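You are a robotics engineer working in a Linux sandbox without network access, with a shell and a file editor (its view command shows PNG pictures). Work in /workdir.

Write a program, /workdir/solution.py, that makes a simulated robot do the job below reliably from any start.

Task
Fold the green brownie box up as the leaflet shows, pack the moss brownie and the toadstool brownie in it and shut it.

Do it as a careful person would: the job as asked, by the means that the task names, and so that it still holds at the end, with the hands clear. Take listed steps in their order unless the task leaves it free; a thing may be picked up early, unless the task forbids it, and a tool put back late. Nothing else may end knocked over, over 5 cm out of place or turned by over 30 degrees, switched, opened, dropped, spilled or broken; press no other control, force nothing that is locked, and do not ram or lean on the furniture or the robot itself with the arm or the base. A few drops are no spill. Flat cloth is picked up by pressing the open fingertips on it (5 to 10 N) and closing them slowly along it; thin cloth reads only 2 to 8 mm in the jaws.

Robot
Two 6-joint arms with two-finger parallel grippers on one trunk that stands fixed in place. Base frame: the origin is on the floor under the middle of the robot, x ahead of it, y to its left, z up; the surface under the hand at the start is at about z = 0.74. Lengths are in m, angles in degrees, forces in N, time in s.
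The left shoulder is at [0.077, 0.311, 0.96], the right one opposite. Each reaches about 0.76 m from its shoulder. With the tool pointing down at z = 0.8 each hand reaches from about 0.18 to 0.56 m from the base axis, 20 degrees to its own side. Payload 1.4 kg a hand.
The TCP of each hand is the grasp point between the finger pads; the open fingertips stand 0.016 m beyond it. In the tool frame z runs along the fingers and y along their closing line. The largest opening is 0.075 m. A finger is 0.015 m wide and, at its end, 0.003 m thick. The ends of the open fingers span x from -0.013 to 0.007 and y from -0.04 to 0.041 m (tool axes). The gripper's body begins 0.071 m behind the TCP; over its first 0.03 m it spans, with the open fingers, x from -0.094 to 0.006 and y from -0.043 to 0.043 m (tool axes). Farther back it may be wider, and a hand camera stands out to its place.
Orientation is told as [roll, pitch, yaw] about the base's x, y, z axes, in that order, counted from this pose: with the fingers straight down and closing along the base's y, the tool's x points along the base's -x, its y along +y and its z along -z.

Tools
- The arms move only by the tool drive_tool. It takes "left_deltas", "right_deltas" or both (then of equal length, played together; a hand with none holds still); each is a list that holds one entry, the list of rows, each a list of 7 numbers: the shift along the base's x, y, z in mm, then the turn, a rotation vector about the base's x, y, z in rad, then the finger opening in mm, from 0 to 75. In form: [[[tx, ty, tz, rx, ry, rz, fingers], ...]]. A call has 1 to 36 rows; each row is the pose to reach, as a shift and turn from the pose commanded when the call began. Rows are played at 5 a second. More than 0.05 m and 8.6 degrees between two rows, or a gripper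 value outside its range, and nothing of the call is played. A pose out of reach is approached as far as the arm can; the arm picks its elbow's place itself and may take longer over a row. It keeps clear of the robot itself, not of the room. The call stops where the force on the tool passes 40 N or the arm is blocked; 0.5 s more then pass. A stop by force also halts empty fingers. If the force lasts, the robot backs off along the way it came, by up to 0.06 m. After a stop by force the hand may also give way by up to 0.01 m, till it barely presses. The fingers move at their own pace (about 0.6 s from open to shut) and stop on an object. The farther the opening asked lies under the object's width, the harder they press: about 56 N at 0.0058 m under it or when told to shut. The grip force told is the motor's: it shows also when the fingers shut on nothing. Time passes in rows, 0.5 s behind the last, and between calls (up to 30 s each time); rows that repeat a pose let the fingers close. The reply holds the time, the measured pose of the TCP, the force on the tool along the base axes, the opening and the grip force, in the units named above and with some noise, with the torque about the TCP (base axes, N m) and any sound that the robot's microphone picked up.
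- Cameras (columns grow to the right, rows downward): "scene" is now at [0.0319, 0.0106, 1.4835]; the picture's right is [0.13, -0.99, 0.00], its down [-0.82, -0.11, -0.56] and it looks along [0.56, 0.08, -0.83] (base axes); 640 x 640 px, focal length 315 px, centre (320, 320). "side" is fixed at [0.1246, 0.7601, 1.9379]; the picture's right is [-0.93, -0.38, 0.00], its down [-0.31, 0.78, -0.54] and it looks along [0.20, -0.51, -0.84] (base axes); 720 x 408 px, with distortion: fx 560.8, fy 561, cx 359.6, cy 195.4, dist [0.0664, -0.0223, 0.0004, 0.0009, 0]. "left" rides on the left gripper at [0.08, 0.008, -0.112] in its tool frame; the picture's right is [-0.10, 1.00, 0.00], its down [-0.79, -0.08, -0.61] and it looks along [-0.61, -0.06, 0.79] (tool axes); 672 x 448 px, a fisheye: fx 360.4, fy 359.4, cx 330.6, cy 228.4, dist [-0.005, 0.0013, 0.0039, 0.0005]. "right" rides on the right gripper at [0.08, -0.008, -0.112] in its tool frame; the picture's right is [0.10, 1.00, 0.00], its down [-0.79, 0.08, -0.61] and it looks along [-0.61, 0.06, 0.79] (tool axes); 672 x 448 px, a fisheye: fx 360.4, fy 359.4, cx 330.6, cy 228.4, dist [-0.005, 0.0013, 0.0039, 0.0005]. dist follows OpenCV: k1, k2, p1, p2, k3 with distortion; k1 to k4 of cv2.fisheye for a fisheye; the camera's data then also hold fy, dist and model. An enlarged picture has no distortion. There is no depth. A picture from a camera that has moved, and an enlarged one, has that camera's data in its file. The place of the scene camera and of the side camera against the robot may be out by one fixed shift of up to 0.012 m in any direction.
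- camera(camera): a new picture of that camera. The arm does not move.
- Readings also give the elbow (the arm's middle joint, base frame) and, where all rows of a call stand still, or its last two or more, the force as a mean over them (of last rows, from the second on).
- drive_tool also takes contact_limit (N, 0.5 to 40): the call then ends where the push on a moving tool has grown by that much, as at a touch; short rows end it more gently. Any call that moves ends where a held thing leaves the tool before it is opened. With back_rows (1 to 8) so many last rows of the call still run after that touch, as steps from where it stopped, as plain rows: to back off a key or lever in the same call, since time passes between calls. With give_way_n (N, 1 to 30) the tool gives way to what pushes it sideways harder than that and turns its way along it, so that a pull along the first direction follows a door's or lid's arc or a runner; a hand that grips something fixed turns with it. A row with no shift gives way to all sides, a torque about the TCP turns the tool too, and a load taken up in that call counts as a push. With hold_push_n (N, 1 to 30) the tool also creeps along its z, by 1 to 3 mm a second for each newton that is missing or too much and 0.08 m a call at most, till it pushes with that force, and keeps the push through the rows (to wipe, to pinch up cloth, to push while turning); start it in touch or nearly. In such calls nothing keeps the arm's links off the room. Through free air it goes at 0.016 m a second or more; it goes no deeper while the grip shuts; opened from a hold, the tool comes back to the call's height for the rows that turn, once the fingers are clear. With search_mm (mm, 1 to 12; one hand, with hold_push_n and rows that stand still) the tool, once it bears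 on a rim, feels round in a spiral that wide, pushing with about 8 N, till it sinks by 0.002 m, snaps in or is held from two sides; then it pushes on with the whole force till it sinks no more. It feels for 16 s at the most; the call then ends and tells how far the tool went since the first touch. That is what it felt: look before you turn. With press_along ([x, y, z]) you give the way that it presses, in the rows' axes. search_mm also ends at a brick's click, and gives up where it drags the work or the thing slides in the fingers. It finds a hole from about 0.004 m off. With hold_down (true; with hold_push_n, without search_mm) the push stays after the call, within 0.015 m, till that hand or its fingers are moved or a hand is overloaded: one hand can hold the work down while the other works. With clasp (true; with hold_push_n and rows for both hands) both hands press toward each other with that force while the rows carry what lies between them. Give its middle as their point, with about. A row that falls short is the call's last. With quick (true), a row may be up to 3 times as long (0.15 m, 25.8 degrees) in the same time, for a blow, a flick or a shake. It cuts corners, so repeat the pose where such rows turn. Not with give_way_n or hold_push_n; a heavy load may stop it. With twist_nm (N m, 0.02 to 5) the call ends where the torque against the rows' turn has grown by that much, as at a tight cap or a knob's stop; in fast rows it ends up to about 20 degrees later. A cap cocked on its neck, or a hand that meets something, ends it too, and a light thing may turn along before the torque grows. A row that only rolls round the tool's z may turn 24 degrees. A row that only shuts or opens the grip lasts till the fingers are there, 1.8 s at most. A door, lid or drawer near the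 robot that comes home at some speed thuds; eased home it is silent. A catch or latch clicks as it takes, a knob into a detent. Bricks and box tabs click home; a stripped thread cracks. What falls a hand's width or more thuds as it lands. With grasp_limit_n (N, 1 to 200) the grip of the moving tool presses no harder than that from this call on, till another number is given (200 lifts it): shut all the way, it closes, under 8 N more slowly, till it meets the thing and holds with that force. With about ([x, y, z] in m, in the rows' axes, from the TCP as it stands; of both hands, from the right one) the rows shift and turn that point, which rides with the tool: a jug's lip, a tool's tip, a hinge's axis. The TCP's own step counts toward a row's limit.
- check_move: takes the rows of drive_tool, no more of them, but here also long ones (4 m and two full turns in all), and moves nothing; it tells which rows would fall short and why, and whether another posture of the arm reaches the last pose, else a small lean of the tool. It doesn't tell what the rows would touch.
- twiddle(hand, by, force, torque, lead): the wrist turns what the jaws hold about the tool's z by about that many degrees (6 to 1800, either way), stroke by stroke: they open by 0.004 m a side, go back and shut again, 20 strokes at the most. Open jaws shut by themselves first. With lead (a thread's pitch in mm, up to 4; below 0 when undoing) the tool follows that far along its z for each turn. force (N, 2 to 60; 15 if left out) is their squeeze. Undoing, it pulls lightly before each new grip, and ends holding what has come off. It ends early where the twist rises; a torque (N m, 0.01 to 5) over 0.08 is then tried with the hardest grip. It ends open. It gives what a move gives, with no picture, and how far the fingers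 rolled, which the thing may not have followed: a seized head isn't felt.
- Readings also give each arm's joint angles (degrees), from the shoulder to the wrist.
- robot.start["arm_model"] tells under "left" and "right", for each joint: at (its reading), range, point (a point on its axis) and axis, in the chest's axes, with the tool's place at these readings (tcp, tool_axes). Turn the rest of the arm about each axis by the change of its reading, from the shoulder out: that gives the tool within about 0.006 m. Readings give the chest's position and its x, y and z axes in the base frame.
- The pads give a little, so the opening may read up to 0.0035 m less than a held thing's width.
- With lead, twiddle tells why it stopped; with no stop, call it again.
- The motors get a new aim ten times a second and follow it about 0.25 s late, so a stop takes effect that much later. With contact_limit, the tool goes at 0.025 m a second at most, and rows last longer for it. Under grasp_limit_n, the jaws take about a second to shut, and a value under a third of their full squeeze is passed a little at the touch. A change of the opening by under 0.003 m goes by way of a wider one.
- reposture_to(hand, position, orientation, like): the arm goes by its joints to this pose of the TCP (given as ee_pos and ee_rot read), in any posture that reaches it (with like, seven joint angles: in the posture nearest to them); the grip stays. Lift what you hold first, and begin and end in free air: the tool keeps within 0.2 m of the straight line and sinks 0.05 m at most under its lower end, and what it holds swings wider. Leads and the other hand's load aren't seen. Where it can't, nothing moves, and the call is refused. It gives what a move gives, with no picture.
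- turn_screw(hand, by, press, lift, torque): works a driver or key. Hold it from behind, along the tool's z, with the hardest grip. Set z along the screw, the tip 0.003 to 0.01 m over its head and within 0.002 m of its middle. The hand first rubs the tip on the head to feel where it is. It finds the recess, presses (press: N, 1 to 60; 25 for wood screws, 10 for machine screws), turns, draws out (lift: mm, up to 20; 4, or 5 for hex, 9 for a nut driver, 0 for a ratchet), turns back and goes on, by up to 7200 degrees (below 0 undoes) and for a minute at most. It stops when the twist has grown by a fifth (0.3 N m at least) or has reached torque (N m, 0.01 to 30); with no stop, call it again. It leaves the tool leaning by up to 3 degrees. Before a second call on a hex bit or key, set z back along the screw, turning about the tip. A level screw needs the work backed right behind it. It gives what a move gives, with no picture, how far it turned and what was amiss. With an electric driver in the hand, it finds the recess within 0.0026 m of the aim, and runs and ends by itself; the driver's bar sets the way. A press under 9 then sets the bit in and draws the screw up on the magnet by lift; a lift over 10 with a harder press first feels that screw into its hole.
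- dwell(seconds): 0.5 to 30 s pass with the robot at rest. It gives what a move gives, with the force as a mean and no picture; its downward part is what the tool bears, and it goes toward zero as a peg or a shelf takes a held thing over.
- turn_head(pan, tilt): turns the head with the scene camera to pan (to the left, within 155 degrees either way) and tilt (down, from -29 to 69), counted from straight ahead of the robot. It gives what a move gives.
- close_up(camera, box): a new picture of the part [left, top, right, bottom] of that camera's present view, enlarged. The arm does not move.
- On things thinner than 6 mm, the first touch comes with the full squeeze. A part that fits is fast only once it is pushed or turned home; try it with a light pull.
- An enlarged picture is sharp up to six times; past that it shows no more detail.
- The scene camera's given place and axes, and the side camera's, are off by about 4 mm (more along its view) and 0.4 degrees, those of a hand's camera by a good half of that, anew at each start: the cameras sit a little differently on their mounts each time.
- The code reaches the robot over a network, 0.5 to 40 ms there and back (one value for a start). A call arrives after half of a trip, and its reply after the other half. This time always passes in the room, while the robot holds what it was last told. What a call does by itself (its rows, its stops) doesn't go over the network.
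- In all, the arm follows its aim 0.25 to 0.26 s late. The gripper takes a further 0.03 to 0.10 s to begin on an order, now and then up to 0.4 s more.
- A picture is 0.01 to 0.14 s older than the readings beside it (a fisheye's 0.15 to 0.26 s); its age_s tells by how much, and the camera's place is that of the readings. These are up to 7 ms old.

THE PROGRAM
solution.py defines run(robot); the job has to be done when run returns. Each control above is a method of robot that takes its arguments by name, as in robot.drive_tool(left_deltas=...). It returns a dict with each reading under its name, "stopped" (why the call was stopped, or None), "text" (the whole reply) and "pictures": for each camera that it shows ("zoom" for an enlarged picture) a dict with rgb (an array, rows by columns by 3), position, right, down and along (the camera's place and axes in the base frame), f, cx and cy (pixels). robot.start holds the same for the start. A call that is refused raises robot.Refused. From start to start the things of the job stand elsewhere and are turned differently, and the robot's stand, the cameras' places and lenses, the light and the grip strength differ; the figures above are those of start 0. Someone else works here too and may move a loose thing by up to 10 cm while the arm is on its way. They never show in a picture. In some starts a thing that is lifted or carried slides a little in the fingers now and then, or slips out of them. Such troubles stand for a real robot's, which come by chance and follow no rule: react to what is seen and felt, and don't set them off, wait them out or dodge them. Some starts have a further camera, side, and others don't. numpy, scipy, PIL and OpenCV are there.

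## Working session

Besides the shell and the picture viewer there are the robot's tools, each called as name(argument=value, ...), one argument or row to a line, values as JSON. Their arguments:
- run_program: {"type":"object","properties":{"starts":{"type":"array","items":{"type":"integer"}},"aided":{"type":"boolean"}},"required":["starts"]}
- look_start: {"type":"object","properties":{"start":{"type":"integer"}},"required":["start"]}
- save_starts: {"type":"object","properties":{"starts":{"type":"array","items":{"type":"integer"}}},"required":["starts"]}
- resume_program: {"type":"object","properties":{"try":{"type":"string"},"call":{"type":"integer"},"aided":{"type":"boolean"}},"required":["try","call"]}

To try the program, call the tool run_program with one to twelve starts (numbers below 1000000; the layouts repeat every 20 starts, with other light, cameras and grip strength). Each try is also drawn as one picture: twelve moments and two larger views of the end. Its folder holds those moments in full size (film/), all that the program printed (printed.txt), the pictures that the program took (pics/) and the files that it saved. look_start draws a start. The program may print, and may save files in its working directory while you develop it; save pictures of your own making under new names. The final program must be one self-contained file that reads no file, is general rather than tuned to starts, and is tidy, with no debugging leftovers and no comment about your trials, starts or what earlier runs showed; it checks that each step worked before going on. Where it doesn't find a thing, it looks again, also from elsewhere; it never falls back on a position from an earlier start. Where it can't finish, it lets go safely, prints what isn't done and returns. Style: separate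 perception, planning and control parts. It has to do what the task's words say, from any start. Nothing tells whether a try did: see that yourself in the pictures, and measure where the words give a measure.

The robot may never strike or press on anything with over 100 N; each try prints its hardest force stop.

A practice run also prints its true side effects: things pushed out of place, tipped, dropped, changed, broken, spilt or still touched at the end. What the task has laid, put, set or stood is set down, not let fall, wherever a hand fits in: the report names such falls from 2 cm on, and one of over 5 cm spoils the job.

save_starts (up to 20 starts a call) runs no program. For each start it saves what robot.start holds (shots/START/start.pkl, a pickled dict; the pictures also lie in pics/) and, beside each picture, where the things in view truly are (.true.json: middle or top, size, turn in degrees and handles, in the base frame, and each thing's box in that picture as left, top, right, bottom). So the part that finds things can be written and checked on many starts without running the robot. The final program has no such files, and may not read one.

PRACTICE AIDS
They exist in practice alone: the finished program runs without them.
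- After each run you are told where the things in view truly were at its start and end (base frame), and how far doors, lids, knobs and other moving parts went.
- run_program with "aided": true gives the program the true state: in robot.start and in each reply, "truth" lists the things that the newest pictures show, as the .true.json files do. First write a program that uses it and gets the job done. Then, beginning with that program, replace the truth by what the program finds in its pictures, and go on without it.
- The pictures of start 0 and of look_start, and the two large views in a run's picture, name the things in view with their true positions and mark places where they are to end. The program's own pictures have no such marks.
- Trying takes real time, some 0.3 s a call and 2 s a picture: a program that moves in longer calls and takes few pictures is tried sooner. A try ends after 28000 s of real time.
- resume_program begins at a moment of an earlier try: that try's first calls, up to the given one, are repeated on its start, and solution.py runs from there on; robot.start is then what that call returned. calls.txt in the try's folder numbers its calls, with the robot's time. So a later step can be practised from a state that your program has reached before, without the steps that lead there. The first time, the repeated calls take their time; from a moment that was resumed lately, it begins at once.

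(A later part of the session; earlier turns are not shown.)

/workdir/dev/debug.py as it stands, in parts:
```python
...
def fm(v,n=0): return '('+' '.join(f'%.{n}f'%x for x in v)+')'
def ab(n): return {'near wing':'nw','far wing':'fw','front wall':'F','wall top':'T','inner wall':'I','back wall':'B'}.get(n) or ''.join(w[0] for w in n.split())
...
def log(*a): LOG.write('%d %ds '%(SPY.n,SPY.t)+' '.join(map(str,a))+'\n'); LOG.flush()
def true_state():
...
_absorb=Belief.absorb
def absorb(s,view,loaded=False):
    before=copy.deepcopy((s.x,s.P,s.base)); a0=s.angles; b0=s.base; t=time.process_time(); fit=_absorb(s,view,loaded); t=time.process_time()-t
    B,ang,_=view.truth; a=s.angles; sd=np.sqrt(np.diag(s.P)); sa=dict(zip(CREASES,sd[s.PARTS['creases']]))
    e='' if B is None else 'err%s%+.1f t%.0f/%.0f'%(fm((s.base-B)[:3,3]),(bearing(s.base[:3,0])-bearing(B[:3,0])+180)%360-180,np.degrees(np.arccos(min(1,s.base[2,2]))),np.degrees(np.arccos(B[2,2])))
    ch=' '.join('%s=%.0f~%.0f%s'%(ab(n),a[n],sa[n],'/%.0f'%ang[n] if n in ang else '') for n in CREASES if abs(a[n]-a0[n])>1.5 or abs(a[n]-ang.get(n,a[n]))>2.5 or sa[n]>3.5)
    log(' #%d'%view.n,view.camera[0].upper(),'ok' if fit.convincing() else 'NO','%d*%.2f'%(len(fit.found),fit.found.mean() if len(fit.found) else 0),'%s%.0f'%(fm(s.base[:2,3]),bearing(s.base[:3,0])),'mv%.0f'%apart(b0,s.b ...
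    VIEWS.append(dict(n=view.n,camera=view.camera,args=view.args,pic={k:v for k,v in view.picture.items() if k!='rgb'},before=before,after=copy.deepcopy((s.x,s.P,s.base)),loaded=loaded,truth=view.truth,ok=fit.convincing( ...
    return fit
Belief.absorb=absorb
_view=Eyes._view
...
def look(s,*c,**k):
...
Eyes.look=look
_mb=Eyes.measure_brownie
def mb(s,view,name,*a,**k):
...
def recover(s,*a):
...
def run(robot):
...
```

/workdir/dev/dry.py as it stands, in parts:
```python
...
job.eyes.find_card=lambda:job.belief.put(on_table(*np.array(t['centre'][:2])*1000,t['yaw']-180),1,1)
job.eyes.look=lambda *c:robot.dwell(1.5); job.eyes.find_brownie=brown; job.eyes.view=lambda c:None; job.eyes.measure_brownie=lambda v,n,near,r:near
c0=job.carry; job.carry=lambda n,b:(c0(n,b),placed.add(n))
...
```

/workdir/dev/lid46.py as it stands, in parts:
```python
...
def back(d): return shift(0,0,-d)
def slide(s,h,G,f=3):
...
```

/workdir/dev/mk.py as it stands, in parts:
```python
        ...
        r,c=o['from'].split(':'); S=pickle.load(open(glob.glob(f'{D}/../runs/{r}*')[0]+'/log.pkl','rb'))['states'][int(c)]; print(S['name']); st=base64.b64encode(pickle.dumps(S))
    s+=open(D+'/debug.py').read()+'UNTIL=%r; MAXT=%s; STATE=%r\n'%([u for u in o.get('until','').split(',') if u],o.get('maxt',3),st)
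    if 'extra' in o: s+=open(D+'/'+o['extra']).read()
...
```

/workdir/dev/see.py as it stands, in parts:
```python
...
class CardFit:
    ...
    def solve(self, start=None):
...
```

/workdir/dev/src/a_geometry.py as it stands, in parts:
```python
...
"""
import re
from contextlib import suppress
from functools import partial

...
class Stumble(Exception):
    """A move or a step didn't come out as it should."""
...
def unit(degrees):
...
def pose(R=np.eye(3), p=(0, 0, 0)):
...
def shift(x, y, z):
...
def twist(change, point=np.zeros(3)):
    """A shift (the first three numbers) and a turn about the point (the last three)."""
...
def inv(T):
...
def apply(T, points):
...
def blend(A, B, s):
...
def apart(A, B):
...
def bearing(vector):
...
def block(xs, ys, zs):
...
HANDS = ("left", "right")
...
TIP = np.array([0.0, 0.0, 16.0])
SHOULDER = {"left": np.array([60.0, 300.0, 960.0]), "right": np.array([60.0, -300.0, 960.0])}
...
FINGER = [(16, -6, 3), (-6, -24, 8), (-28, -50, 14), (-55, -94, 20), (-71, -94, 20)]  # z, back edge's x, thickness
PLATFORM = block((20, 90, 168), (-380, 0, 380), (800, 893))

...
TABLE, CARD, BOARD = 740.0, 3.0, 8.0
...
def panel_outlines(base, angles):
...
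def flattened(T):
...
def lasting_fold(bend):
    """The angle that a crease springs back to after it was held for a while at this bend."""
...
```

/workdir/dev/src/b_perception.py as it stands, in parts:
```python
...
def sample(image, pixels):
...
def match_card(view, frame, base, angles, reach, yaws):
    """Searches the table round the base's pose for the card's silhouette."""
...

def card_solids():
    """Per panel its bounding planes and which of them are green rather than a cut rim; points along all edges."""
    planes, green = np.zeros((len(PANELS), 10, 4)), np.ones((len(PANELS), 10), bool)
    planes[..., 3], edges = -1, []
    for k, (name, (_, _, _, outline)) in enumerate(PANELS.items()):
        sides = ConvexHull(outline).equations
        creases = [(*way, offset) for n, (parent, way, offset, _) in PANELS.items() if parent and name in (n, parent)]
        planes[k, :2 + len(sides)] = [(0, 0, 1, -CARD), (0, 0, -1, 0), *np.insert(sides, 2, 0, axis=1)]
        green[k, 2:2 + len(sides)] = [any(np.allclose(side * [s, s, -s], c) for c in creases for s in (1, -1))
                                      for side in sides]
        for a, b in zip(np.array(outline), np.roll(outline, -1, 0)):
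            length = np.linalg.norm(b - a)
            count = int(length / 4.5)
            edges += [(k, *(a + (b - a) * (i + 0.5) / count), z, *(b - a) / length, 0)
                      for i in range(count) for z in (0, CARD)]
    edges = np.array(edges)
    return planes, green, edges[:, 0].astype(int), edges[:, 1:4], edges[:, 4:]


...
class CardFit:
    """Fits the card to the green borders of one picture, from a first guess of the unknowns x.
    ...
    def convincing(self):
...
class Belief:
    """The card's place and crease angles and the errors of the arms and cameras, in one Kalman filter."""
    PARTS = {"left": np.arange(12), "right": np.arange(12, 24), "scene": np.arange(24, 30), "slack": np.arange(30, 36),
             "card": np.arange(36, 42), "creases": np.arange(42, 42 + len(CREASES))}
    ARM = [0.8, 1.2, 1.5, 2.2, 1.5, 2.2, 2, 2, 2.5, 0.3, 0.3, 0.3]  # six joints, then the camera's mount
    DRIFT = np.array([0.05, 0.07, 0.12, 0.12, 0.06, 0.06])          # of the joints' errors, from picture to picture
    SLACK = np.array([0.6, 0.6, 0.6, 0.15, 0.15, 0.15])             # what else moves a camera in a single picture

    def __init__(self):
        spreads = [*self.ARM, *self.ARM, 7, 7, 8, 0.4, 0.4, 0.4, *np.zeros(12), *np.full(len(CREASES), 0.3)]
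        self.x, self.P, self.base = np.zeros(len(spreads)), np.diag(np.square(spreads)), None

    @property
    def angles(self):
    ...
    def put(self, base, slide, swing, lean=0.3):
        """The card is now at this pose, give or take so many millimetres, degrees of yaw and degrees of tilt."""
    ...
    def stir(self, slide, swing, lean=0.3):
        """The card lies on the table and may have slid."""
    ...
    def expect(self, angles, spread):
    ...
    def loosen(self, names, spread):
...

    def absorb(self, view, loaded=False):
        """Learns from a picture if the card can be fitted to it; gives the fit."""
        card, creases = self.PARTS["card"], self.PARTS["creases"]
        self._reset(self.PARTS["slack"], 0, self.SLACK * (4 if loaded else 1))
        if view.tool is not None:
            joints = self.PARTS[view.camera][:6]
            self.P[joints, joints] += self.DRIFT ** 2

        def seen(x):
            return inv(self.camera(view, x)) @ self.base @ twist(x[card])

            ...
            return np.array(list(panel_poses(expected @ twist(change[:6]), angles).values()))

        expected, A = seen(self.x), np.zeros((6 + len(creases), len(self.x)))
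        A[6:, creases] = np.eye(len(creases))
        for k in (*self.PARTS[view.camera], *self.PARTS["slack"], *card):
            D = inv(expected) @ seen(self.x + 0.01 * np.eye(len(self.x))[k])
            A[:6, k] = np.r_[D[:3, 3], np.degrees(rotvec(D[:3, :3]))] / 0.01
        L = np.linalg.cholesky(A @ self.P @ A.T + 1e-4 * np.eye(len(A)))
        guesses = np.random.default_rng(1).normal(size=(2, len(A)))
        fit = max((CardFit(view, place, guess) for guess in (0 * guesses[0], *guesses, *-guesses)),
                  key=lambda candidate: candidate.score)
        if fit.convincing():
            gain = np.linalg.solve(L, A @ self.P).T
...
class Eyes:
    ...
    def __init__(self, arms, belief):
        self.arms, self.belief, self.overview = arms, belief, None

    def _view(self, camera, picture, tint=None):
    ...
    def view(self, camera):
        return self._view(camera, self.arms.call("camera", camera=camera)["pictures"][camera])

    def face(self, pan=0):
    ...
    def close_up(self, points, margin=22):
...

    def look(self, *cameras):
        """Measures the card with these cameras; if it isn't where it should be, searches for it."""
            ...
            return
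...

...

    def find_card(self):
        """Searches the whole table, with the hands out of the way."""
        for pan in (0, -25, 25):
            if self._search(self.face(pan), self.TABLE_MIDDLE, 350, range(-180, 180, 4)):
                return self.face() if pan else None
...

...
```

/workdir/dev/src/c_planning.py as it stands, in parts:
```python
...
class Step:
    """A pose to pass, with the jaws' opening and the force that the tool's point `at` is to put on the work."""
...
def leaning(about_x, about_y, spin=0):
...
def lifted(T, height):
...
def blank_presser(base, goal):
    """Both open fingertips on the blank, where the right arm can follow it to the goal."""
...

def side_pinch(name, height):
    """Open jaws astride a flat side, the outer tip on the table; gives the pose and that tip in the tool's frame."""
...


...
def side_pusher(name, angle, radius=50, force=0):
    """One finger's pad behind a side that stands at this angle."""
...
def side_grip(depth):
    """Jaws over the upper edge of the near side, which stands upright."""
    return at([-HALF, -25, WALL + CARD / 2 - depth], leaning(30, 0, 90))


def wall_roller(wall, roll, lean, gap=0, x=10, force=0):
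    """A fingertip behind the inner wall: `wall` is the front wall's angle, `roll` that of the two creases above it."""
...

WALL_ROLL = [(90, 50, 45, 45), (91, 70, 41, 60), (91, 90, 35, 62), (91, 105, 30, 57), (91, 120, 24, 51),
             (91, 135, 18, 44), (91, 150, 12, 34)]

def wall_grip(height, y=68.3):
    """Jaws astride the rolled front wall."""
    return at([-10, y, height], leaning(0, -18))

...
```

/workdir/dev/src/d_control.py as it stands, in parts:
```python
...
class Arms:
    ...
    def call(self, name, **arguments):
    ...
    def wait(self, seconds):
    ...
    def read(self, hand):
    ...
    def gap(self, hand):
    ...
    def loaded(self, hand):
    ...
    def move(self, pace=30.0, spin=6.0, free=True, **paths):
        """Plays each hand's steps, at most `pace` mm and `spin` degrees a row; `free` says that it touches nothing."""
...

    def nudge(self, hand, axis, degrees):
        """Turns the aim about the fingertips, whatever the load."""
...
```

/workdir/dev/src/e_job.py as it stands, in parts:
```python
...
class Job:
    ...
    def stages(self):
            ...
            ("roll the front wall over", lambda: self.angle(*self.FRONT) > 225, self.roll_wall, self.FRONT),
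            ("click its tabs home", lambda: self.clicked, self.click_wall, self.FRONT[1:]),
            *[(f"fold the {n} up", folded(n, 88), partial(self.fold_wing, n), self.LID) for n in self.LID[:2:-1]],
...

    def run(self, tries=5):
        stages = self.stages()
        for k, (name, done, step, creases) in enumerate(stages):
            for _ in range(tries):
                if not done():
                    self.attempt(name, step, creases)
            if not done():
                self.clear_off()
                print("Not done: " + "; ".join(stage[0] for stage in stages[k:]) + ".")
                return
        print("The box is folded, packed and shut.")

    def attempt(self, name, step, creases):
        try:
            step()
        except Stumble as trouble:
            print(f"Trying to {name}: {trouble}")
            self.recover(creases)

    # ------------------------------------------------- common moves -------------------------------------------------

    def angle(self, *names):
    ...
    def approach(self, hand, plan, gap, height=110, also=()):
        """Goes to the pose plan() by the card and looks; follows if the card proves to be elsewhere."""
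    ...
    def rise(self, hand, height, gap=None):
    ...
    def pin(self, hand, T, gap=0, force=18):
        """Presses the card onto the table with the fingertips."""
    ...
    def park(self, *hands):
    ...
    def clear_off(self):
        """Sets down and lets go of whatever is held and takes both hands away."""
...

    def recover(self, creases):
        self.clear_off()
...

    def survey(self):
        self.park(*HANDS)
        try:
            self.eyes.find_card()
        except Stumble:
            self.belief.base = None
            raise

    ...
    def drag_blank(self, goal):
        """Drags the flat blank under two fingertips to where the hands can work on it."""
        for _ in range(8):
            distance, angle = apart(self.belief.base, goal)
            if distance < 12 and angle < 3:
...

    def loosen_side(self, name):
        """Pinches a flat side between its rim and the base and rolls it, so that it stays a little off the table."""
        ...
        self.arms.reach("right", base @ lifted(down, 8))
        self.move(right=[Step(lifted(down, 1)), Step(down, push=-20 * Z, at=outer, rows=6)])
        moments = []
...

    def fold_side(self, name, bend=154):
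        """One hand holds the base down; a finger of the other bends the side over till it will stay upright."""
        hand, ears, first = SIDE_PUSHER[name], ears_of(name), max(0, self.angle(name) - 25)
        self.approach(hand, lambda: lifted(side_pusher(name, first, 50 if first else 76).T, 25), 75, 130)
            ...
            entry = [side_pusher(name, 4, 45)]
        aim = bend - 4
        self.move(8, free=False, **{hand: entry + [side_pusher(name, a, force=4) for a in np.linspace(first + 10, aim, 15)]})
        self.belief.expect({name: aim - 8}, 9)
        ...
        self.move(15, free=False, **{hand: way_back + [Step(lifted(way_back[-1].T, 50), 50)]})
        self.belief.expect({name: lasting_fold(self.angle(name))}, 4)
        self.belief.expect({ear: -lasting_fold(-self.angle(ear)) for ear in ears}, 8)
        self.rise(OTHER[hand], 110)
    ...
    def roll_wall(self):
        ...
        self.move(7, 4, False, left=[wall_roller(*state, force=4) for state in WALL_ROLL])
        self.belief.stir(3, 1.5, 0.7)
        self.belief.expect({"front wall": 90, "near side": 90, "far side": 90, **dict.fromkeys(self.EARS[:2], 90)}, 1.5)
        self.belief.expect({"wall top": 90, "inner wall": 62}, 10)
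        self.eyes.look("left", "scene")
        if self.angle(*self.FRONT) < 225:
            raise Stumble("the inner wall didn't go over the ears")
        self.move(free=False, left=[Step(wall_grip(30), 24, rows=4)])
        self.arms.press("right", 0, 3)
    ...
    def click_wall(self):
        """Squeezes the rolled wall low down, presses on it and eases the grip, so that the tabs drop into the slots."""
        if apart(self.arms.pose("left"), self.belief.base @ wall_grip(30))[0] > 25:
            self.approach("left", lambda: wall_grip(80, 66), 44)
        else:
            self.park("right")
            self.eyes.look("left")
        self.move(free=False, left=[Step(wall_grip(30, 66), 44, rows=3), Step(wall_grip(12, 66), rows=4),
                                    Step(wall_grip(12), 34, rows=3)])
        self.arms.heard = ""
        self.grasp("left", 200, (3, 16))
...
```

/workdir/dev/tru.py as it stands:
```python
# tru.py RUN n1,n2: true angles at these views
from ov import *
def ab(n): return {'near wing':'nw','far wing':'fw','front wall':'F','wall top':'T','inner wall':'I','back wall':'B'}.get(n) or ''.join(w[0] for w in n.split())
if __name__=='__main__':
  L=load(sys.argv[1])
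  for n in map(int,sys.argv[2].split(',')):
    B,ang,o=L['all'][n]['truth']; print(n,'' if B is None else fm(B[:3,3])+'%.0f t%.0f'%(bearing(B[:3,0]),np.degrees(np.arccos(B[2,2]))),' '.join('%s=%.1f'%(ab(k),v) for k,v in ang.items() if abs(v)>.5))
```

```bash
cd /workdir/dev; python3 calls.py 048_start13 144 162| cut -c1-150; cat > ed.py <<'E'
import os
D=os.path.dirname(os.path.abspath(__file__))
def sub(f,a,b):
    p=[D+'/src/'+x for x in os.listdir(D+'/src') if x.startswith(f)][0]; s=open(p).read(); assert s.count(a)==1,(s.count(a),a); open(p,'w').write(s.replace(a,b))
def span(f,a,z,b):
    p=[D+'/src/'+x for x in os.listdir(D+'/src') if x.startswith(f)][0]; s=open(p).read(); assert s.count(a)==1,(s.count(a),a); i=s.index(a); j=s.index(z,i+len(a)); open(p,'w').write(s[:i]+b+s[j:])
E
cp -r src old/src_048; python3 - <<'E'
from ed import *
sub('a',"PLATFORM = block(","FINGER_END = np.array([(-20.6, 0.2, -4), (-2.9, 0.2, 16), (5, 1.2, 16), (5, 3.3, 16), (5.8, 6.4, -4)])  # as its camera sees it\nPLATFORM = block(")
sub('b',"def card_solids():",'''def match_fingertip(view, corners, way):
    """By how many pixels a finger's outline shows off these corners (in the tool's frame), and how clearly."""
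    corners = view.pixels(apply(inv(view.frame) @ view.tool, corners))
    pixels = np.vstack([np.linspace(a, b, 9)[1:-1] for a, b in zip(corners, corners[1:])])
    along = np.repeat(np.diff(corners, axis=0), 7, axis=0)
    normals = along[:, ::-1] * [way, -way] / np.linalg.norm(along, axis=1, keepdims=True)
    light = np.sqrt(cv2.GaussianBlur(np.float32(view.picture["rgb"][..., 1]), (0, 0), 1))
    offsets = block(np.arange(-20, 20.1, 0.5), np.arange(-20, 20.1, 0.5), (0,))[:, :2]
    slopes = sample(np.dstack(np.gradient(light)[::-1]), pixels + offsets[:, None])
    scores = np.sqrt(np.maximum(0, (slopes * normals).sum(2))).mean(1)
    return offsets[scores.argmax()], scores.max()


def card_solids():''')
span('b',"    def absorb(self, view, loaded=False):","        card, creases =",'''    def sight_fingertips(self, view, gap):
        """Learns how a hand's camera sits on its mount from where the open fingertips show; tells if they did."""
        def shown(errors):
            camera = inv(view.tool) @ view.frame @ twist(errors)
            return view.pixels(apply(inv(camera), [corners[2] for corners in fingers])).ravel()

        fingers = [(FINGER_END + gap / 2 * Y) * [1, way, 1] for way in (-1, 1)]
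        offsets, scores = zip(*(match_fingertip(view, corners, way) for corners, way in zip(fingers, (-1, 1))))
        if min(scores) < 0.6 or abs(offsets[0][1] - offsets[1][1]) > 5:
            return False
        mount, H = self.PARTS[view.camera][6:], np.zeros((4, len(self.x)))
        H[:, mount] = np.transpose([shown(0.01 * e) - shown(0 * e) for e in np.eye(6)]) / 0.01
        gain = self.P @ H.T @ np.linalg.inv(H @ self.P @ H.T + 0.6 ** 2 * np.eye(4))
        self._correct(gain @ (np.ravel(offsets) - H @ self.x), gain @ H @ self.P)
        return True

    def _correct(self, change, certainty):
        self.x += change
        self.P -= certainty
        if self.base is not None:
            self.base = self.base @ twist(self.x[self.PARTS["card"]])
        self.x[self.PARTS["card"]] = self.x[self.PARTS["slack"]] = 0

    def absorb(self, view, loaded=False, guesses=()):
        """Learns from a picture if the card can be fitted to it; gives the fit. guesses: other likely crease angles."""
''')
span('b',"        guesses = np.random.default_rng(1)","        return fit",'''        hints = [np.linalg.solve(L, np.r_[np.zeros(6), [guess.get(n, a) - a for n, a in self.angles.items()]])
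                 for guess in ({}, *guesses)]
        scatter = np.random.default_rng(1).normal(size=(2, len(A)))
        fit = max((CardFit(view, place, hint + jump) for hint in hints for jump in (0, *scatter, *-scatter)),
                  key=lambda candidate: candidate.score)
        if fit.convincing():
            gain = np.linalg.solve(L, A @ self.P).T
            self._correct(gain @ fit.x, gain @ (np.eye(len(A)) - fit.covariance) @ gain.T)
''')
sub('b',"2.2, 2, 2, 2.5, 0.3, 0.3, 0.3]","2.2, 1.8, 1.8, 3.2, 0.25, 0.25, 0.25]")
sub('b',"self.arms, self.belief, self.overview = arms, belief, None","self.arms, self.belief, self.overview = arms, belief, None\n        self.sighted = set()  # hands whose cameras have seen their own fingertips")
sub('b','''        return self._view(camera, self.arms.call("camera", camera=camera)["pictures"][camera])
''','''        view = self._view(camera, self.arms.call("camera", camera=camera)["pictures"][camera])
        if camera in set(HANDS) - self.sighted and self.arms.gap(camera) > 70:
            if self.belief.sight_fingertips(view, self.arms.gap(camera)):
                self.sighted.add(camera)
        return view
''')
span('b',"    def look(self, *cameras):","    def find_card",'''    def look(self, *cameras, guesses=()):
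        """Measures the card with these cameras; if it isn't where it should be, searches for it."""
        self.arms.wait(0.5)  # a picture is older than the readings beside it
        views = [self.close_up(np.vstack(panel_outlines(self.belief.base, self.belief.angles))) if camera == "scene"
                 else self.view(camera) for camera in cameras]
        if self._absorb(views, guesses):
            return
        if self.belief.base[2, 2] < 0.99 or not self._search(self.view("scene"), self.belief.base, 140, 40, guesses):
            raise Stumble("the card isn't where it should be")
        self._absorb([view for view in views if view.camera != "scene"], guesses)

    def _absorb(self, views, guesses):
        """Whether the views bear the belief out, or at least show too little of the card to speak against it."""
        fits = [self.belief.absorb(view, view.tool is not None and self.arms.loaded(view.camera), guesses)
                for view in views]
        return any(fit.convincing() for fit in fits) or all(len(fit.found) < 50 for fit in fits)

    def _search(self, view, near, reach, swing, guesses=()):
        share, base = match_card(view, self.belief.camera(view), near, self.belief.angles, reach,
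                                 range(-swing, swing + 1, 4))
        if share < 0.2:
            return False
        self.belief.put(base, 10, 4)
        view = self.close_up(np.vstack(panel_outlines(base, self.belief.angles)))
        return self.belief.absorb(view, False, guesses).convincing()

''')
sub('b',"350, range(-180, 180, 4))","350, 180)")
# planning
span('c',"WALL_ROLL = [","\n\ndef wall_grip",'''WALL_ROLL = [(74, 50, 45, 45), (66, 80, 42, 70), (63, 105, 38, 75), (63, 123, 35, 75), (72, 120, 33, 70),
             (82, 118, 30, 63), (91, 120, 24, 51), (91, 135, 18, 44), (91, 150, 12, 34)]
''')
sub('c',"WALL + CARD / 2 - depth], leaning(30, 0, 90))","WALL + CARD / 2 - depth], leaning(30, -0.7, 90))")
# job
span('e',"    def run(self, tries=5):","    # ------------------------------------------------- common",'''    def run(self, tries=5):
        stages, tried = self.stages(), Counter()
        while undone := [stage for stage in stages if not stage[1]()]:
            name, _, step, creases = undone[0]
            tried[name] += 1
            if tried[name] > tries:
                self.clear_off()
                print("Not done: " + "; ".join(stage[0] for stage in undone) + ".")
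                return
            self.attempt(name, step, creases)
        print("The box is folded, packed and shut.")

    def attempt(self, name, step, creases):
        before = {crease: self.angle(crease) for crease in creases}
        try:
            step()
        except Stumble as trouble:
            print(f"Trying to {name}: {trouble}")
            self.recover(before)

''')
sub('a',"import re\n","import re\nfrom collections import Counter\n")
sub('e',"self.click_wall, self.FRONT[1:])","self.click_wall, self.FRONT)")
span('e',"    def recover(self, creases):","    def survey",'''    def recover(self, before):
        """Lets go and finds out afresh how the card lies; `before` has the earlier angles of the creases worked on."""
        self.clear_off()
        if self.belief.base is not None:
            self.belief.stir(15, 6)
            self.belief.loosen(before, 25)
            sprung = {name: lasting_fold(self.angle(name)) for name in before}
            with suppress(Stumble):
                self.eyes.look("scene", guesses=(before, sprung))

''')
sub('e','''        self.park(*HANDS)
        try:
            self.eyes.find_card()''','''        self.park(*HANDS)
        self.arms.wait(0.5)
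        for hand in HANDS:
            self.eyes.view(hand)
        try:
            self.eyes.find_card()''')
span('e',"        for _ in range(8):\n            distance, angle = apart(self.belief.base, goal)","    def loosen_side",'''        for _ in range(6):
            distance, angle = apart(self.belief.base, goal)
            if distance < 14 and angle < 4:
                return
            end = blend(self.belief.base, goal, min(1, 40 / (angle + 1e-6)))
            self.pin("right", blank_presser(self.belief.base, end), 75, 14)
            grip = inv(self.belief.base) @ self.arms.pose("right")
            for stage in drag_stages(self.belief.base, end):
                self.arms.slide("right", stage @ grip, 14)
            self.belief.put(flattened(self.arms.pose("right") @ inv(grip)), 12, 4)
            self.rise("right", 50)
            self.eyes.look("scene", "right")
        raise Stumble("the blank doesn't follow")

''')
sub('c',"def side_pinch(name, height):",'''def drag_stages(base, goal):
    """Card only turns under the fingertips while it slides, so a short drag with a turn goes out and back."""
    distance, angle = apart(base, goal)
    if angle < 3 or distance > 5 * angle:
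        return [goal]
    midway = blend(base, goal, 0.5)
    outward = unit(bearing(midway[:3, 3] - SHOULDER["right"]))
    return [shift(*-min(50, 20 + 2 * angle) * outward, 0) @ midway, goal]


def side_pinch(name, height):''')
sub('d',"    def nudge(self",'''    def slide(self, hand, goal, force):
        """Slides to the goal while it presses down; leads the aim on till the friction gives."""
        way = (goal - self.pose(hand))[:3, 3] * [1, 1, 0]
        way /= np.linalg.norm(way)
        push, aim = force * (0.45 * way - Z), goal
        self.move(15, **{hand: [Step(self.pose(hand), push=push), Step(aim, push=push)]})
        for _ in range(4):
            short = (goal - self.pose(hand))[:3, 3] * [1, 1, 0]
            if short @ way < 6:
                break
            aim = shift(*short) @ aim
            self.move(15, **{hand: [Step(aim, push=push, rows=2)]})

    def nudge(self''')
sub('e',"self.move(right=[Step(lifted(down, 1)), Step(down, push=-20 * Z, at=outer, rows=6)])","self.move(right=[Step(lifted(down, -2), rows=3), Step(down, push=-20 * Z, at=outer, rows=7)])")
span('e',"    def fold_side(self, name, bend=154):","        hand, ears",'''    def fold_side(self, name):
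        """One hand holds the base down; a finger of the other bends the side over till it will stay upright."""
''')
span('e',"        aim = bend - 4\n","        self.belief.expect({name: lasting_fold",'''        stroke = [side_pusher(name, angle, force=4) for angle in np.linspace(first + 10, 150, 15)]
        self.move(8, free=False, **{hand: entry + stroke})
        for force in (7, 13):
            self.move(free=False, **{hand: [side_pusher(name, 170, force=force)] * 3})
            self.arms.wait(13)
            self.belief.stir(3, 1, 0.6)
            self.belief.expect({name: 155}, 7)
            self.belief.expect(dict.fromkeys(ears, -55), 22)
            self.eyes.look(hand, "scene", guesses=[{name: 160, **dict.fromkeys(ears, -73)}])
            if self.angle(name) > 151:
                break
        way_back = [side_pusher(name, angle, 54) for angle in np.linspace(155, 82, 6)]
        self.move(15, free=False, **{hand: way_back + [Step(lifted(way_back[-1].T, 50), 50)]})
''')
sub('e',"for ear in ears}, 8)","for ear in ears}, 12)")
span('e',"        self.belief.stir(3, 1.5, 0.7)\n        self.belief.expect({\"front wall\": 90,","        self.move(free=False, left=[Step(wall_grip(30), 24",'''        self.belief.stir(3, 1.5, 0.7)
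        self.belief.expect({"front wall": 90, "near side": 90, "far side": 90, **dict.fromkeys(self.EARS[:2], 90)}, 1.5)
        self.belief.expect({"wall top": 90, "inner wall": 62}, 10)
        if (self.arms.pose("left") - self.belief.base @ wall_roller(*WALL_ROLL[-1]).T)[2, 3] > 18:
            raise Stumble("the inner wall didn't go over the ears")
        self.eyes.look("left", "scene")
''')
sub('e','''        if apart(self.arms.pose("left"), self.belief.base @ wall_grip(30))[0] > 25:
            self.approach("left", lambda: wall_grip(80, 66), 44)
        else:
            self.park("right")
            self.eyes.look("left")''','''        self.park("right")
        if apart(self.arms.pose("left"), self.belief.base @ wall_grip(30))[0] > 25:
            self.approach("left", lambda: wall_grip(80, 66), 44)
        else:
            self.eyes.look("left", "scene")''')
s=open('debug.py').read()
s=s.replace("def absorb(s,view,loaded=False):","def absorb(s,view,loaded=False,guesses=()):").replace("fit=_absorb(s,view,loaded)","fit=_absorb(s,view,loaded,guesses)").replace("loaded=loaded,truth","loaded=loaded,guesses=guesses,truth")
s=s.replace("_mb=Eyes","""_sf=Belief.sight_fingertips
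def sf(s,view,gap):
    o=_sf(s,view,gap); log('  mount',view.camera,o,fm(s.x[s.PARTS[view.camera][6:]],1)); return o
Belief.sight_fingertips=sf
_mb=Eyes""",1)
open('debug.py','w').write(s)
E
cat > x1.py <<'E'
_mv=Job.move
def mv(s,pace=30.0,spin=6.0,free=True,**p):
    if pace==7:
        for i,st in enumerate(p['left']):
            _mv(s,pace,spin,free,left=[st])
            if i in(2,3,4,5,6):
                s.eyes.view('left'); B,a,_=true_state(); log('roll',i,fm(apply(inv(s.belief.base)@s.arms.pose('left'),TIP)),fm(apply(st.T,TIP)),fm(s.arms.force('left')),' '.join('%s=%.1f'%(ab(n),v) for n,v in a.items() if v>1))
    else: _mv(s,pace,spin,free,**p)
Job.move=mv
E
python3 dry.py 13 loosen,roll; cd ..; python3 dev/mk.py maxt=1 from=048_start13:224 extra=x1.py
```

```text
144 1202 drive  l[2] tip(-103.3 25.2 23.5) z(0.18 -0.58 -0.79) y(0.98 0.01 0.22) g75.2 F(-4 8 2) M(0.10 0.06 -0.09)  
145 1202 drive  l[2] tip(-106.6 26.4 20.7) z(0.17 -0.58 -0.79) y(0.98 0.00 0.21) g75.2 F(1 -0 4) M(0.14 -0.01 0.03)  
146 1202 drive  l[2] tip(-108.2 28.7 18.7) z(0.17 -0.58 -0.80) y(0.98 0.00 0.21) g75.2 F(2 -1 2) M(-0.07 -0.03 -0.10)  
147 1203 drive  l[2] tip(-110.1 30.2 7.4) z(0.17 -0.57 -0.81) y(0.98 -0.00 0.21) g75.2 F(-4 8 2) M(0.11 0.03 -0.07)  
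148 1203 drive  l[2] tip(-106.9 28.5 10.0) z(0.17 -0.58 -0.80) y(0.98 0.00 0.21) g75.2 F(-1 3 -2) M(0.13 0.01 0.06)  
149 1206 drive  l[28] tip(-19.3 29.3 40.0) z(0.41 -0.57 -0.71) y(0.87 0.01 0.50) g28.0 F(-11 10 11) M(0.11 0.16 0.05)  
150 1211 dwell   
153 1216 drive  l[3] tip(-20.8 26.4 35.4) z(0.40 -0.57 -0.72) y(0.87 -0.00 0.49) g28.0 F(-13 13 14) M(0.09 0.25 0.01)  
154 1211 dwell   
157 1216 drive  l[3] tip(-17.6 27.4 29.5) z(0.40 -0.58 -0.71) y(0.87 -0.00 0.49) g28.0 F(-10 9 13) M(0.12 0.28 -0.01)  
158 1211 dwell   
161 1218 dwell   
162 1220 drive  l[11] tip(-66.4 28.3 105.9) z(0.33 -0.57 -0.75) y(0.92 -0.01 0.40) g50.0 F(0 2 -4) M(-0.08 -0.08 -0.04)  
loosen the near side         t  34 done=True joint 17@173 hands 431@157 body 83@161 card 99@156 table 99@156
loosen the far side          t  66 done=True joint 9@156 hands 451@156 body 90@156 card 99@156 table 99@156
roll the front wall overTraceback (most recent call last):
  File "/workdir/dev/dry.py", line 38, in <module>
    if not done(): step()
                   ~~~~^^
  File "/workdir/dev/src/e_job.py", line 198, in fold_side
    self.eyes.look(hand, "scene", guesses=[{name: 160, **dict.fromkeys(ears, -73)}])
    ~~~~~~~~~~~~~~^^^^^^^^^^^^^^^^^^^^^^^^^^^^^^^^^^^^^^^^^^^^^^^^^^^^^^^^^^^^^^^^^^
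TypeError: <lambda>() got an unexpected keyword argument 'guesses'
```

```bash
cd /workdir/dev; sed -i 's/job.eyes.look=lambda \*c:/job.eyes.look=lambda *c,**k:/' dry.py; python3 dry.py 13 fold,roll,click; cd ..; python3 dev/mk.py maxt=1 from=048_start13:224 extra=x1.py
```

```text
fold the far side up         t 115 done=True joint 12@181 hands 27@193 body 49@205 card 99@181 table 99@181
fold the near side up        t 160 done=True joint 15@182 hands 10@202 body 22@181 card 8@182 table 99@181
fold the near front ear in   t 202 done=True joint 28@213 hands 32@226 body 49@226 card 99@213 table 99@213
fold the far front ear in    t 228 done=True joint 6@226 hands 46@226 body 76@222 card 99@222 table 99@222
fold the far back ear in     t 255 done=True joint 19@222 hands 124@222 body 120@222 card 99@222 table 99@222
fold the near back ear in    t 282 done=True joint 28@223 hands 149@226 body 45@222 card 99@222 table 99@222
roll the front wall over     t 322 done=True joint 19@250 hands 7@271 body 19@251 card -1@263 table 99@241
click its tabs home          t 343 done=True joint 22@278 hands 11@278 body 70@283 card -1@286 table 99@278
roll the front wall over
```

resume_program(
  try="048_start13",
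  call=224,
  aided=true,
)

```text
start 13: the program ran to its end; ended at 749 s after 233 calls; force stops 1, the hardest at 40 N; side effects: bake box back is still touched; bake box lid is still touched; picture: runs/049_start13/film.png
truly, at the start (base frame, m): green brownie box middle [0.447, -0.144, 0.741], turned 179.0 degrees; moss brownie middle [0.452, 0.139, 0.758], turned -88.0 degrees; green brownie box inside top [0.447, -0.145, 0.743], turned 179.0 degrees; toadstool brownie middle [0.572, 0.142, 0.758], turned -88.0 degrees; green brownie box right side middle [0.344, -0.141, 0.741], turned to -0.0 degrees (shut 90.0, open 0.0); green brownie box right back ear middle [0.342, -0.239, 0.741], turned to 0.0 degrees (shut 90.0, open 0.0); green brownie box back wall middle [0.445, -0.247, 0.741], turned to -0.0 degrees (shut 90.0, open 0.0); cottage door middle [0.458, 0.422, 0.775], turned -90.0 degrees; wafer ridge roll middle [0.348, 0.37, 0.76], turned 0.0 degrees; green brownie box right front ear middle [0.347, -0.043, 0.741], turned to -0.0 degrees (shut 90.0, open 0.0); marble wafer board middle [0.348, 0.37, 0.748], turned -90.0 degrees; green brownie box right lid wing middle [0.352, -0.346, 0.741], turned to 0.0 degrees (shut 90.0, open 0.0); forked fir half middle [0.508, 0.412, 0.788], turned -90.0 degrees; green brownie box front wall middle [0.45, -0.04, 0.741], turned to -0.0 degrees (shut 90.0, open 0.0); green brownie box lid middle [0.442, -0.345, 0.741], turned to -0.0 degrees (shut 90.0, open 0.0); green brownie box left side middle [0.55, -0.146, 0.741], turned to -0.0 degrees (shut 90.0, open 0.0)
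truly, at the end (base frame, m): green brownie box middle [0.41, -0.115, 0.741], turned -176.0 degrees; moss brownie middle [0.379, -0.123, 0.753], turned -178.0 degrees; green brownie box inside top [0.41, -0.117, 0.743], turned -176.0 degrees; toadstool brownie middle [0.441, -0.131, 0.753], turned -176.0 degrees; green brownie box back wall middle [0.415, -0.187, 0.773], turned to 90.4 degrees (shut 90.0, open 0.0); green brownie box left back ear middle [0.456, -0.18, 0.773], turned to 90.0 degrees (shut 90.0, open 0.0); green brownie box lid flap middle [0.404, -0.039, 0.828], turned to 55.8 degrees (shut 90.0, open 0.0); green brownie box wall top middle [0.405, -0.047, 0.805], turned to 82.5 degrees (shut 90.0, open 0.0); green brownie box front wall middle [0.405, -0.044, 0.773], turned to 89.6 degrees (shut 90.0, open 0.0); green brownie box lid middle [0.41, -0.123, 0.824], turned to 72.2 degrees (shut 90.0, open 0.0); green brownie box right back ear middle [0.373, -0.186, 0.773], turned to 90.0 degrees (shut 90.0, open 0.0); green brownie box inner wall middle [0.405, -0.051, 0.774], turned to 96.8 degrees (shut 90.0, open 0.0); green brownie box right front ear middle [0.363, -0.05, 0.773], turned to 89.6 degrees (shut 90.0, open 0.0); green brownie box left front ear middle [0.447, -0.044, 0.773], turned to 89.6 degrees (shut 90.0, open 0.0); green brownie box left lid wing middle [0.475, -0.108, 0.803], turned to 93.7 degrees (shut 90.0, open 0.0); green brownie box left side middle [0.481, -0.11, 0.773], turned to 90.1 degrees (shut 90.0, open 0.0)
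truly, parts that move: green brownie box right side turns from 90 (shut) to 0 (open) degrees: -0 at the start, -0 to 160.1 on the way, 89.7 at the end; green brownie box right back ear turns from 90 (shut) to 0 (open) degrees: 0 at the start, -74.7 to 152.7 on the way, 90 at the end; green brownie box back wall turns from 90 (shut) to 0 (open) degrees: -0 at the start, -2.2 to 90.4 on the way, 90.4 at the end; green brownie box right front ear turns from 90 (shut) to 0 (open) degrees: -0 at the start, -74.8 to 150.6 on the way, 89.6 at the end; green brownie box right lid wing turns from 90 (shut) to 0 (open) degrees: 0 at the start, -0.8 to 157.9 on the way, 93 at the end; green brownie box front wall turns from 90 (shut) to 0 (open) degrees: -0 at the start, -3.9 to 90.5 on the way, 89.6 at the end; green brownie box lid turns from 90 (shut) to 0 (open) degrees: -0 at the start, -0.9 to 72.5 on the way, 72.2 at the end; green brownie box left side turns from 90 (shut) to 0 (open) degrees: -0 at the start, -0 to 160 on the way, 90.1 at the end
Trying to shut the lid: the flap didn't go in
Trying to shut the lid: the flap didn't go in
halted
```

```bash
cd /workdir; sed 's/ t0\/0//; s/fold_wing:[0-9]*>//; s/fbe=[^ ]*//' runs/049_start13/log.txt | cut -d' ' -f1,3- | cut -c1-170
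```

```text
224 == roll the front wall over
226 look roll_wall:1324>approach:1151 l g0 F(-1 1 -2)
228  #228 R ok 190*0.93 (388 -218)-2 mv1 err(-2 -3 -0)-0.2 
229 look roll_wall:1325>approach:1151 l g0 F(0 -1 3)
231  #231 L ok 324*0.88 (386 -217)-2 mv1 err(-4 -2 -0)+0.0 
233   jaws right 36.4->2.0 (0,200)
239 look roll_wall:1342 l g0 F(7 -4 -3) r g2 F(1 -1 11)
243  #241 S ok 243*0.93 (405 -116)-3 mv3 err(-4 -3 -1)-0.4 F=88~1/89 T=5~4/5 I=6~4/4 ns=90~1/88
243  #242 L ok 103*0.93 (405 -116)-4 mv1 err(-4 -3 -0)-0.5 T=4~4/5 I=6~4/4
243  #243 R ok 150*0.91 (405 -116)-4 mv0 err(-4 -3 -0)-0.5 T=4~4/5 I=6~4/4
247   mount left True (3.5 -1.2 -3.5 -0.1 0.3 -0.0)
247 roll 2 (14 74 62) (20 87 55) (-7 5 6) T=42.6 ns=88.3 F=90.4 I=12.5 nbe=90.4 ffe=90.0 nfe=90.1 fs=91.9 
249 roll 3 (14 76 46) (19 85 43) (-4 2 6) T=81.8 F=86.4 ns=88.3 ffe=89.6 I=11.8 nbe=90.3 nfe=89.3 fs=91.9 
251 roll 4 (12 72 48) (18 74 44) (-4 7 6) T=81.6 F=86.4 ns=88.3 I=12.1 ffe=89.6 nbe=90.3 nfe=89.3 fs=91.9 
253 roll 5 (14 64 50) (17 62 43) (-7 10 12) T=80.9 F=87.3 I=12.3 ns=88.3 ffe=89.6 nbe=90.3 nfe=89.4 fs=91.9 
255 roll 6 (14 56 55) (14 50 40) (-9 12 14) T=79.4 I=14.0 ns=88.2 F=87.7 nbe=90.3 ffe=89.6 nfe=89.4 fs=91.9 
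257 look roll_wall:1349 r g2 F(0 -1 11)
260  #259 L ok 175*0.83 (407 -114)-3 mv3 err(-2 -1 -1)-0.4 t0/1 T=90~9/92 I=62~10/58
260  #260 S ok 81*0.98 (406 -115)-4 mv2 err(-3 -2 -1)-0.6 t0/1 T=90~9/92 I=62~10/58
263   jaws right 2.0->24.0 (24,None)
264 =>  F=89 T=90 I=62 ns=89 nfe=90 nbe=90 fs=91 ffe=90 
264 == click its tabs home
265 look click_wall:1362 
268  #267 L ok 210*0.85 (397 -112)-3 mv9 err(-5 -5 1)-0.2 T=89~8/96 I=62~10/61
268  #268 S ok 308*0.97 (398 -110)-3 mv2 err(-4 -3 1)+0.1 T=90~8/96 I=62~10/61
270   jaws left 33.2->8.4 (0,200)
273   jaws left 8.4->8.8 (0,20)
274   heard click, click
274   jaws left 8.8->9.2 (0,8)
277 look click_wall:1378 
280  #279 L ok 321*0.90 (397 -113)-2 mv3 err(-1 -1 -0)-0.4 T=85~10/81 I=95~10/98
280  #280 S ok 316*0.97 (395 -115)-3 mv2 err(-3 -3 -0)-0.8 T=85~10/81 I=95~10/98
280 =>  F=89 T=85 I=95 ns=90 nfe=90 nbe=90 fs=92 ffe=90 
280 == fold the far wing up
282   jaws left 36.0->8.8 (0,25)
282 look take_tray:1390 l g9 F(-1 1 4)
284  #284 L ok 223*0.90 (393 -118)-3 mv4 err(-5 -3 -1)-0.7 T=86~9/81 I=95~10/99
286 look take_lid_part:1410 l g9 F(-9 2 5)
289  #288 S ok 386*0.92 (414 -93)-34 mv3 err(-5 -2 2)+0.2 t45/45 T=87~9/81 I=95~10/99 B=-2~1
289  #289 L ok 224*0.83 (414 -93)-34 mv2 err(-4 -2 1)+0.2 t45/45 T=87~9/81 I=95~10/99
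290 look take_lid_part:1412 l g9 F(-9 1 5)
292  #292 R ok 94*0.80 (414 -93)-34 mv0 err(-3 -2 0)+0.1 t45/45 T=87~9/81 I=95~10/99
295   jaws right 50.0->1.6 (0,200)
301   jaws right 1.6->29.6 (30,None)
302 look leave_lid_part:1420 l g9 F(6 -4 2)
305  #304 S ok 367*0.97 (402 -106)-35 mv1 err(-3 -2 1)-0.6 t15/15 T=87~9/82 I=95~10/99 B=42~1 f=-6~1/-8
305  #305 R ok 366*0.72 (403 -106)-35 mv2 err(-2 -2 -1)-0.6 t15/15 T=86~9/82 I=95~10/99
306 =>  F=89 T=86 I=95 B=41 f=-7 ns=90 nfe=90 nbe=90 fs=92 fw=93 ffe=90 
306 == fold the near wing up
308 look take_lid_part:1410 l g9 F(-10 7 6)
311  #310 S ok 365*0.97 (403 -106)-35 mv3 err(-3 -2 1)-0.6 t15/15 T=86~9/82 I=95~10/99
311  #311 L ok 223*0.92 (402 -107)-35 mv1 err(-4 -3 0)-0.6 t15/15 T=87~8/82 I=95~10/99
312 look take_lid_part:1412 l g9 F(-10 7 6)
314  #314 R ok 126*0.80 (402 -107)-35 mv1 err(-3 -3 1)+0.4 t15/15 T=87~8/82 I=95~10/99
317   jaws right 49.6->1.6 (0,200)
321   jaws right 1.6->29.6 (30,None)
322 look leave_lid_part:1420 l g9 F(-3 3 4)
325  #324 S ok 309*0.96 (403 -107)-35 mv1 err(-2 -2 -0)+0.0 t15/14 T=87~8/82 I=95~10/99
325  #325 R ok 233*0.86 (403 -107)-35 mv1 err(-2 -2 0)+0.0 t15/14 T=87~8/82 I=95~10/99
326 =>  F=89 T=87 I=95 B=40 f=-7 ns=90 nw=94 nfe=90 nbe=90 fs=92 fw=93 ffe=90 
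326 == fold the flap up
327 look fold_flap:1469>take_lid_part:1410 l g9 F(7 -6 3)
330  #329 S ok 205*0.92 (406 -106)-4 mv1 err(-3 -2 0)-0.7 T=87~8/82 I=95~10/99 B=38~1/37
330  #330 L ok 225*0.88 (406 -107)-4 mv1 err(-3 -3 1)-0.6 T=88~8/82 I=95~10/99
331 look fold_flap:1469>take_lid_part:1412 l g9 F(6 -4 2)
333  #333 R ok 257*0.74 (406 -107)-3 mv0 err(-3 -3 1)-0.2 T=86~7/82 I=93~9/99
338   jaws right 59.6->2.0 (0,200)
342   jaws right 2.0->30.0 (30,None)
343 look fold_flap:1477>leave_lid_part:1420 l g9 F(4 -4 3)
346  #345 S ok 327*0.95 (405 -107)-2 mv0 err(-3 -2 0)-0.1 T=86~7/82 I=93~9/99
346  #346 R ok 404*0.78 (406 -107)-2 mv0 err(-2 -2 0)-0.1 T=86~7/82 I=93~9/99
347 =>  F=89 T=86 I=93 B=37 f=56 ns=90 nw=94 nfe=90 nbe=90 fs=92 fw=93 ffe=90 
347 == pack the moss brownie
349   jaws left 8.8->29.6 (30,None)
352 look pack:1493 
354  #354 S ok 503*0.95 (406 -107)-2 mv0 err(-2 -2 1)-0.1 T=87~7 I=93~9
358  #358 moss brownie (448 135 748)91 true (452 139 748)92 t0
361  #361 moss brownie (447 140 748)94 true (452 139 748)92 t0
366   jaws left 74.4->40.8 (0,7)
367 look pack:1496>carry:1528 l g41 F(1 -1 2)
369  #369 L ok 105*0.71 (406 -107)-2 mv0 err(-2 -2 1)-0.1 T=86~7/81 I=93~9/98
374   jaws left 40.8->55.6 (56,None)
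376 look pack:1499 
378  #378 S ok 486*0.94 (402 -106)-0 mv4 err(-2 -3 1)+0.5 T=87~7 I=93~9
382  #382 moss brownie (374 -111 743)177 true (375 -109 743)178 t0
382 =>  F=89 T=87 I=93 B=37 f=55 ns=90 nw=94 nfe=90 nbe=90 fs=92 fw=94 ffe=90 
382 == pack the toadstool brownie
384 look pack:1493 
386  #386 S ok 486*0.93 (402 -105)-0 mv0 err(-2 -2 1)+0.5 T=87~7 I=93~9
390  #390 toadstool brownie (567 138 748)91 true (572 142 748)92 t0
393  #393 toadstool brownie (567 143 748)93 true (572 142 748)92 t0
397   jaws left 70.8->42.8 (0,7)
398 look pack:1496>carry:1528 l g42 F(1 -1 2)
400  #400 L ok 104*0.78 (402 -105)-1 mv0 err(-2 -2 1)+0.5 T=87~7/81 I=93~9/98
405   jaws left 42.0->56.0 (56,None)
407 look pack:1499 
409  #409 S ok 485*0.93 (402 -105)-1 mv0 err(-2 -2 1)+0.4 T=87~7 I=93~9
413  #413 toadstool brownie (430 -123 743)0 true (433 -121 743)179 t0
413 =>  F=89 T=87 I=93 B=37 f=55 ns=90 nw=94 nfe=90 nbe=90 fs=92 fw=94 ffe=90 
413 == shut the lid
414 look shut_lid:1539>approach:1151 l g11 F(-5 2 4)
416  #416 L ok 277*0.84 (402 -106)-1 mv0 err(-2 -3 1)+0.2 T=86~5/82 I=93~8/98
420 look shut_lid:1549 
424  #422 S ok 328*0.79 (405 -107)1 mv3 err(-1 -3 1)-0.3 T=86~5/82 I=93~8/98 B=92~0/90 l=63~1/64
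424  #423 L ok 143*0.73 (405 -106)1 mv1 err(-1 -2 1)-0.0 T=86~5/82 I=93~8/98
424  #424 R ok 117*0.82 (404 -106)1 mv1 err(-2 -2 1)+0.0 T=86~5/82 I=93~8/98
427 look shut_lid:1558 
430  #429 L ok 130*0.88 (406 -113)2 mv8 err(-2 -1 0)+0.1 T=87~5/82 I=93~8/97 f=88~12/56
430  #430 S ok 298*0.81 (406 -113)3 mv1 err(-2 -1 0)+0.8 T=87~5/82 I=93~8/97 B=91~1/90 l=71~1/71 f=55~1/56
430 !! <run_path>.Stumble: the flap didn't go in ['shut_lid:1560']
432   jaws right 52.4->67.2 (67,None)
435   jaws left 50.0->64.8 (65,None)
438 look recover:1203 
440  #440 S ok 554*0.95 (406 -110)2 mv4 err(-1 -3 0)+0.5 T=87~5 I=93~8 B=48~1 l=38~1/39
440 =>  F=90 T=87 I=93 B=48 l=38 f=56 ns=90 nw=94 nfe=90 nbe=90 fs=92 fw=94 ffe=90 
440 == shut the lid
441 look shut_lid:1539>approach:1151 l g12 F(-4 2 4)
443  #443 L ok 373*0.83 (405 -110)2 mv0 err(-2 -3 1)+0.5 T=87~4/82 I=93~8/97
447 look shut_lid:1549 
451  #449 S ok 329*0.82 (406 -110)2 mv1 err(-1 -2 1)+0.5 T=87~4/82 I=93~8/97 B=92~0/90 l=63~1/63
451  #450 L ok 163*0.72 (406 -110)3 mv1 err(-1 -2 1)+0.6 T=87~4/82 I=93~8/97
451  #451 R ok 106*0.81 (406 -110)3 mv0 err(-1 -2 1)+0.7 T=87~4/82 I=93~8/97
454 look shut_lid:1558 
457  #456 L ok 166*0.79 (408 -118)4 mv8 err(-2 -3 0)-0.5 T=87~4/82 I=93~8/97 f=88~12/56
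457  #457 S ok 289*0.82 (408 -117)4 mv1 err(-2 -2 1)+0.3 T=88~4/82 I=93~8/97 B=91~1/90 l=72~1/72 f=54~1/56
457 !! <run_path>.Stumble: the flap didn't go in ['shut_lid:1560']
457 end left (0.4 0.1 0.4 0.1 -1.4 -2.3) right (0.1 0.1 0.3 0.0 -0.9 0.2)
```

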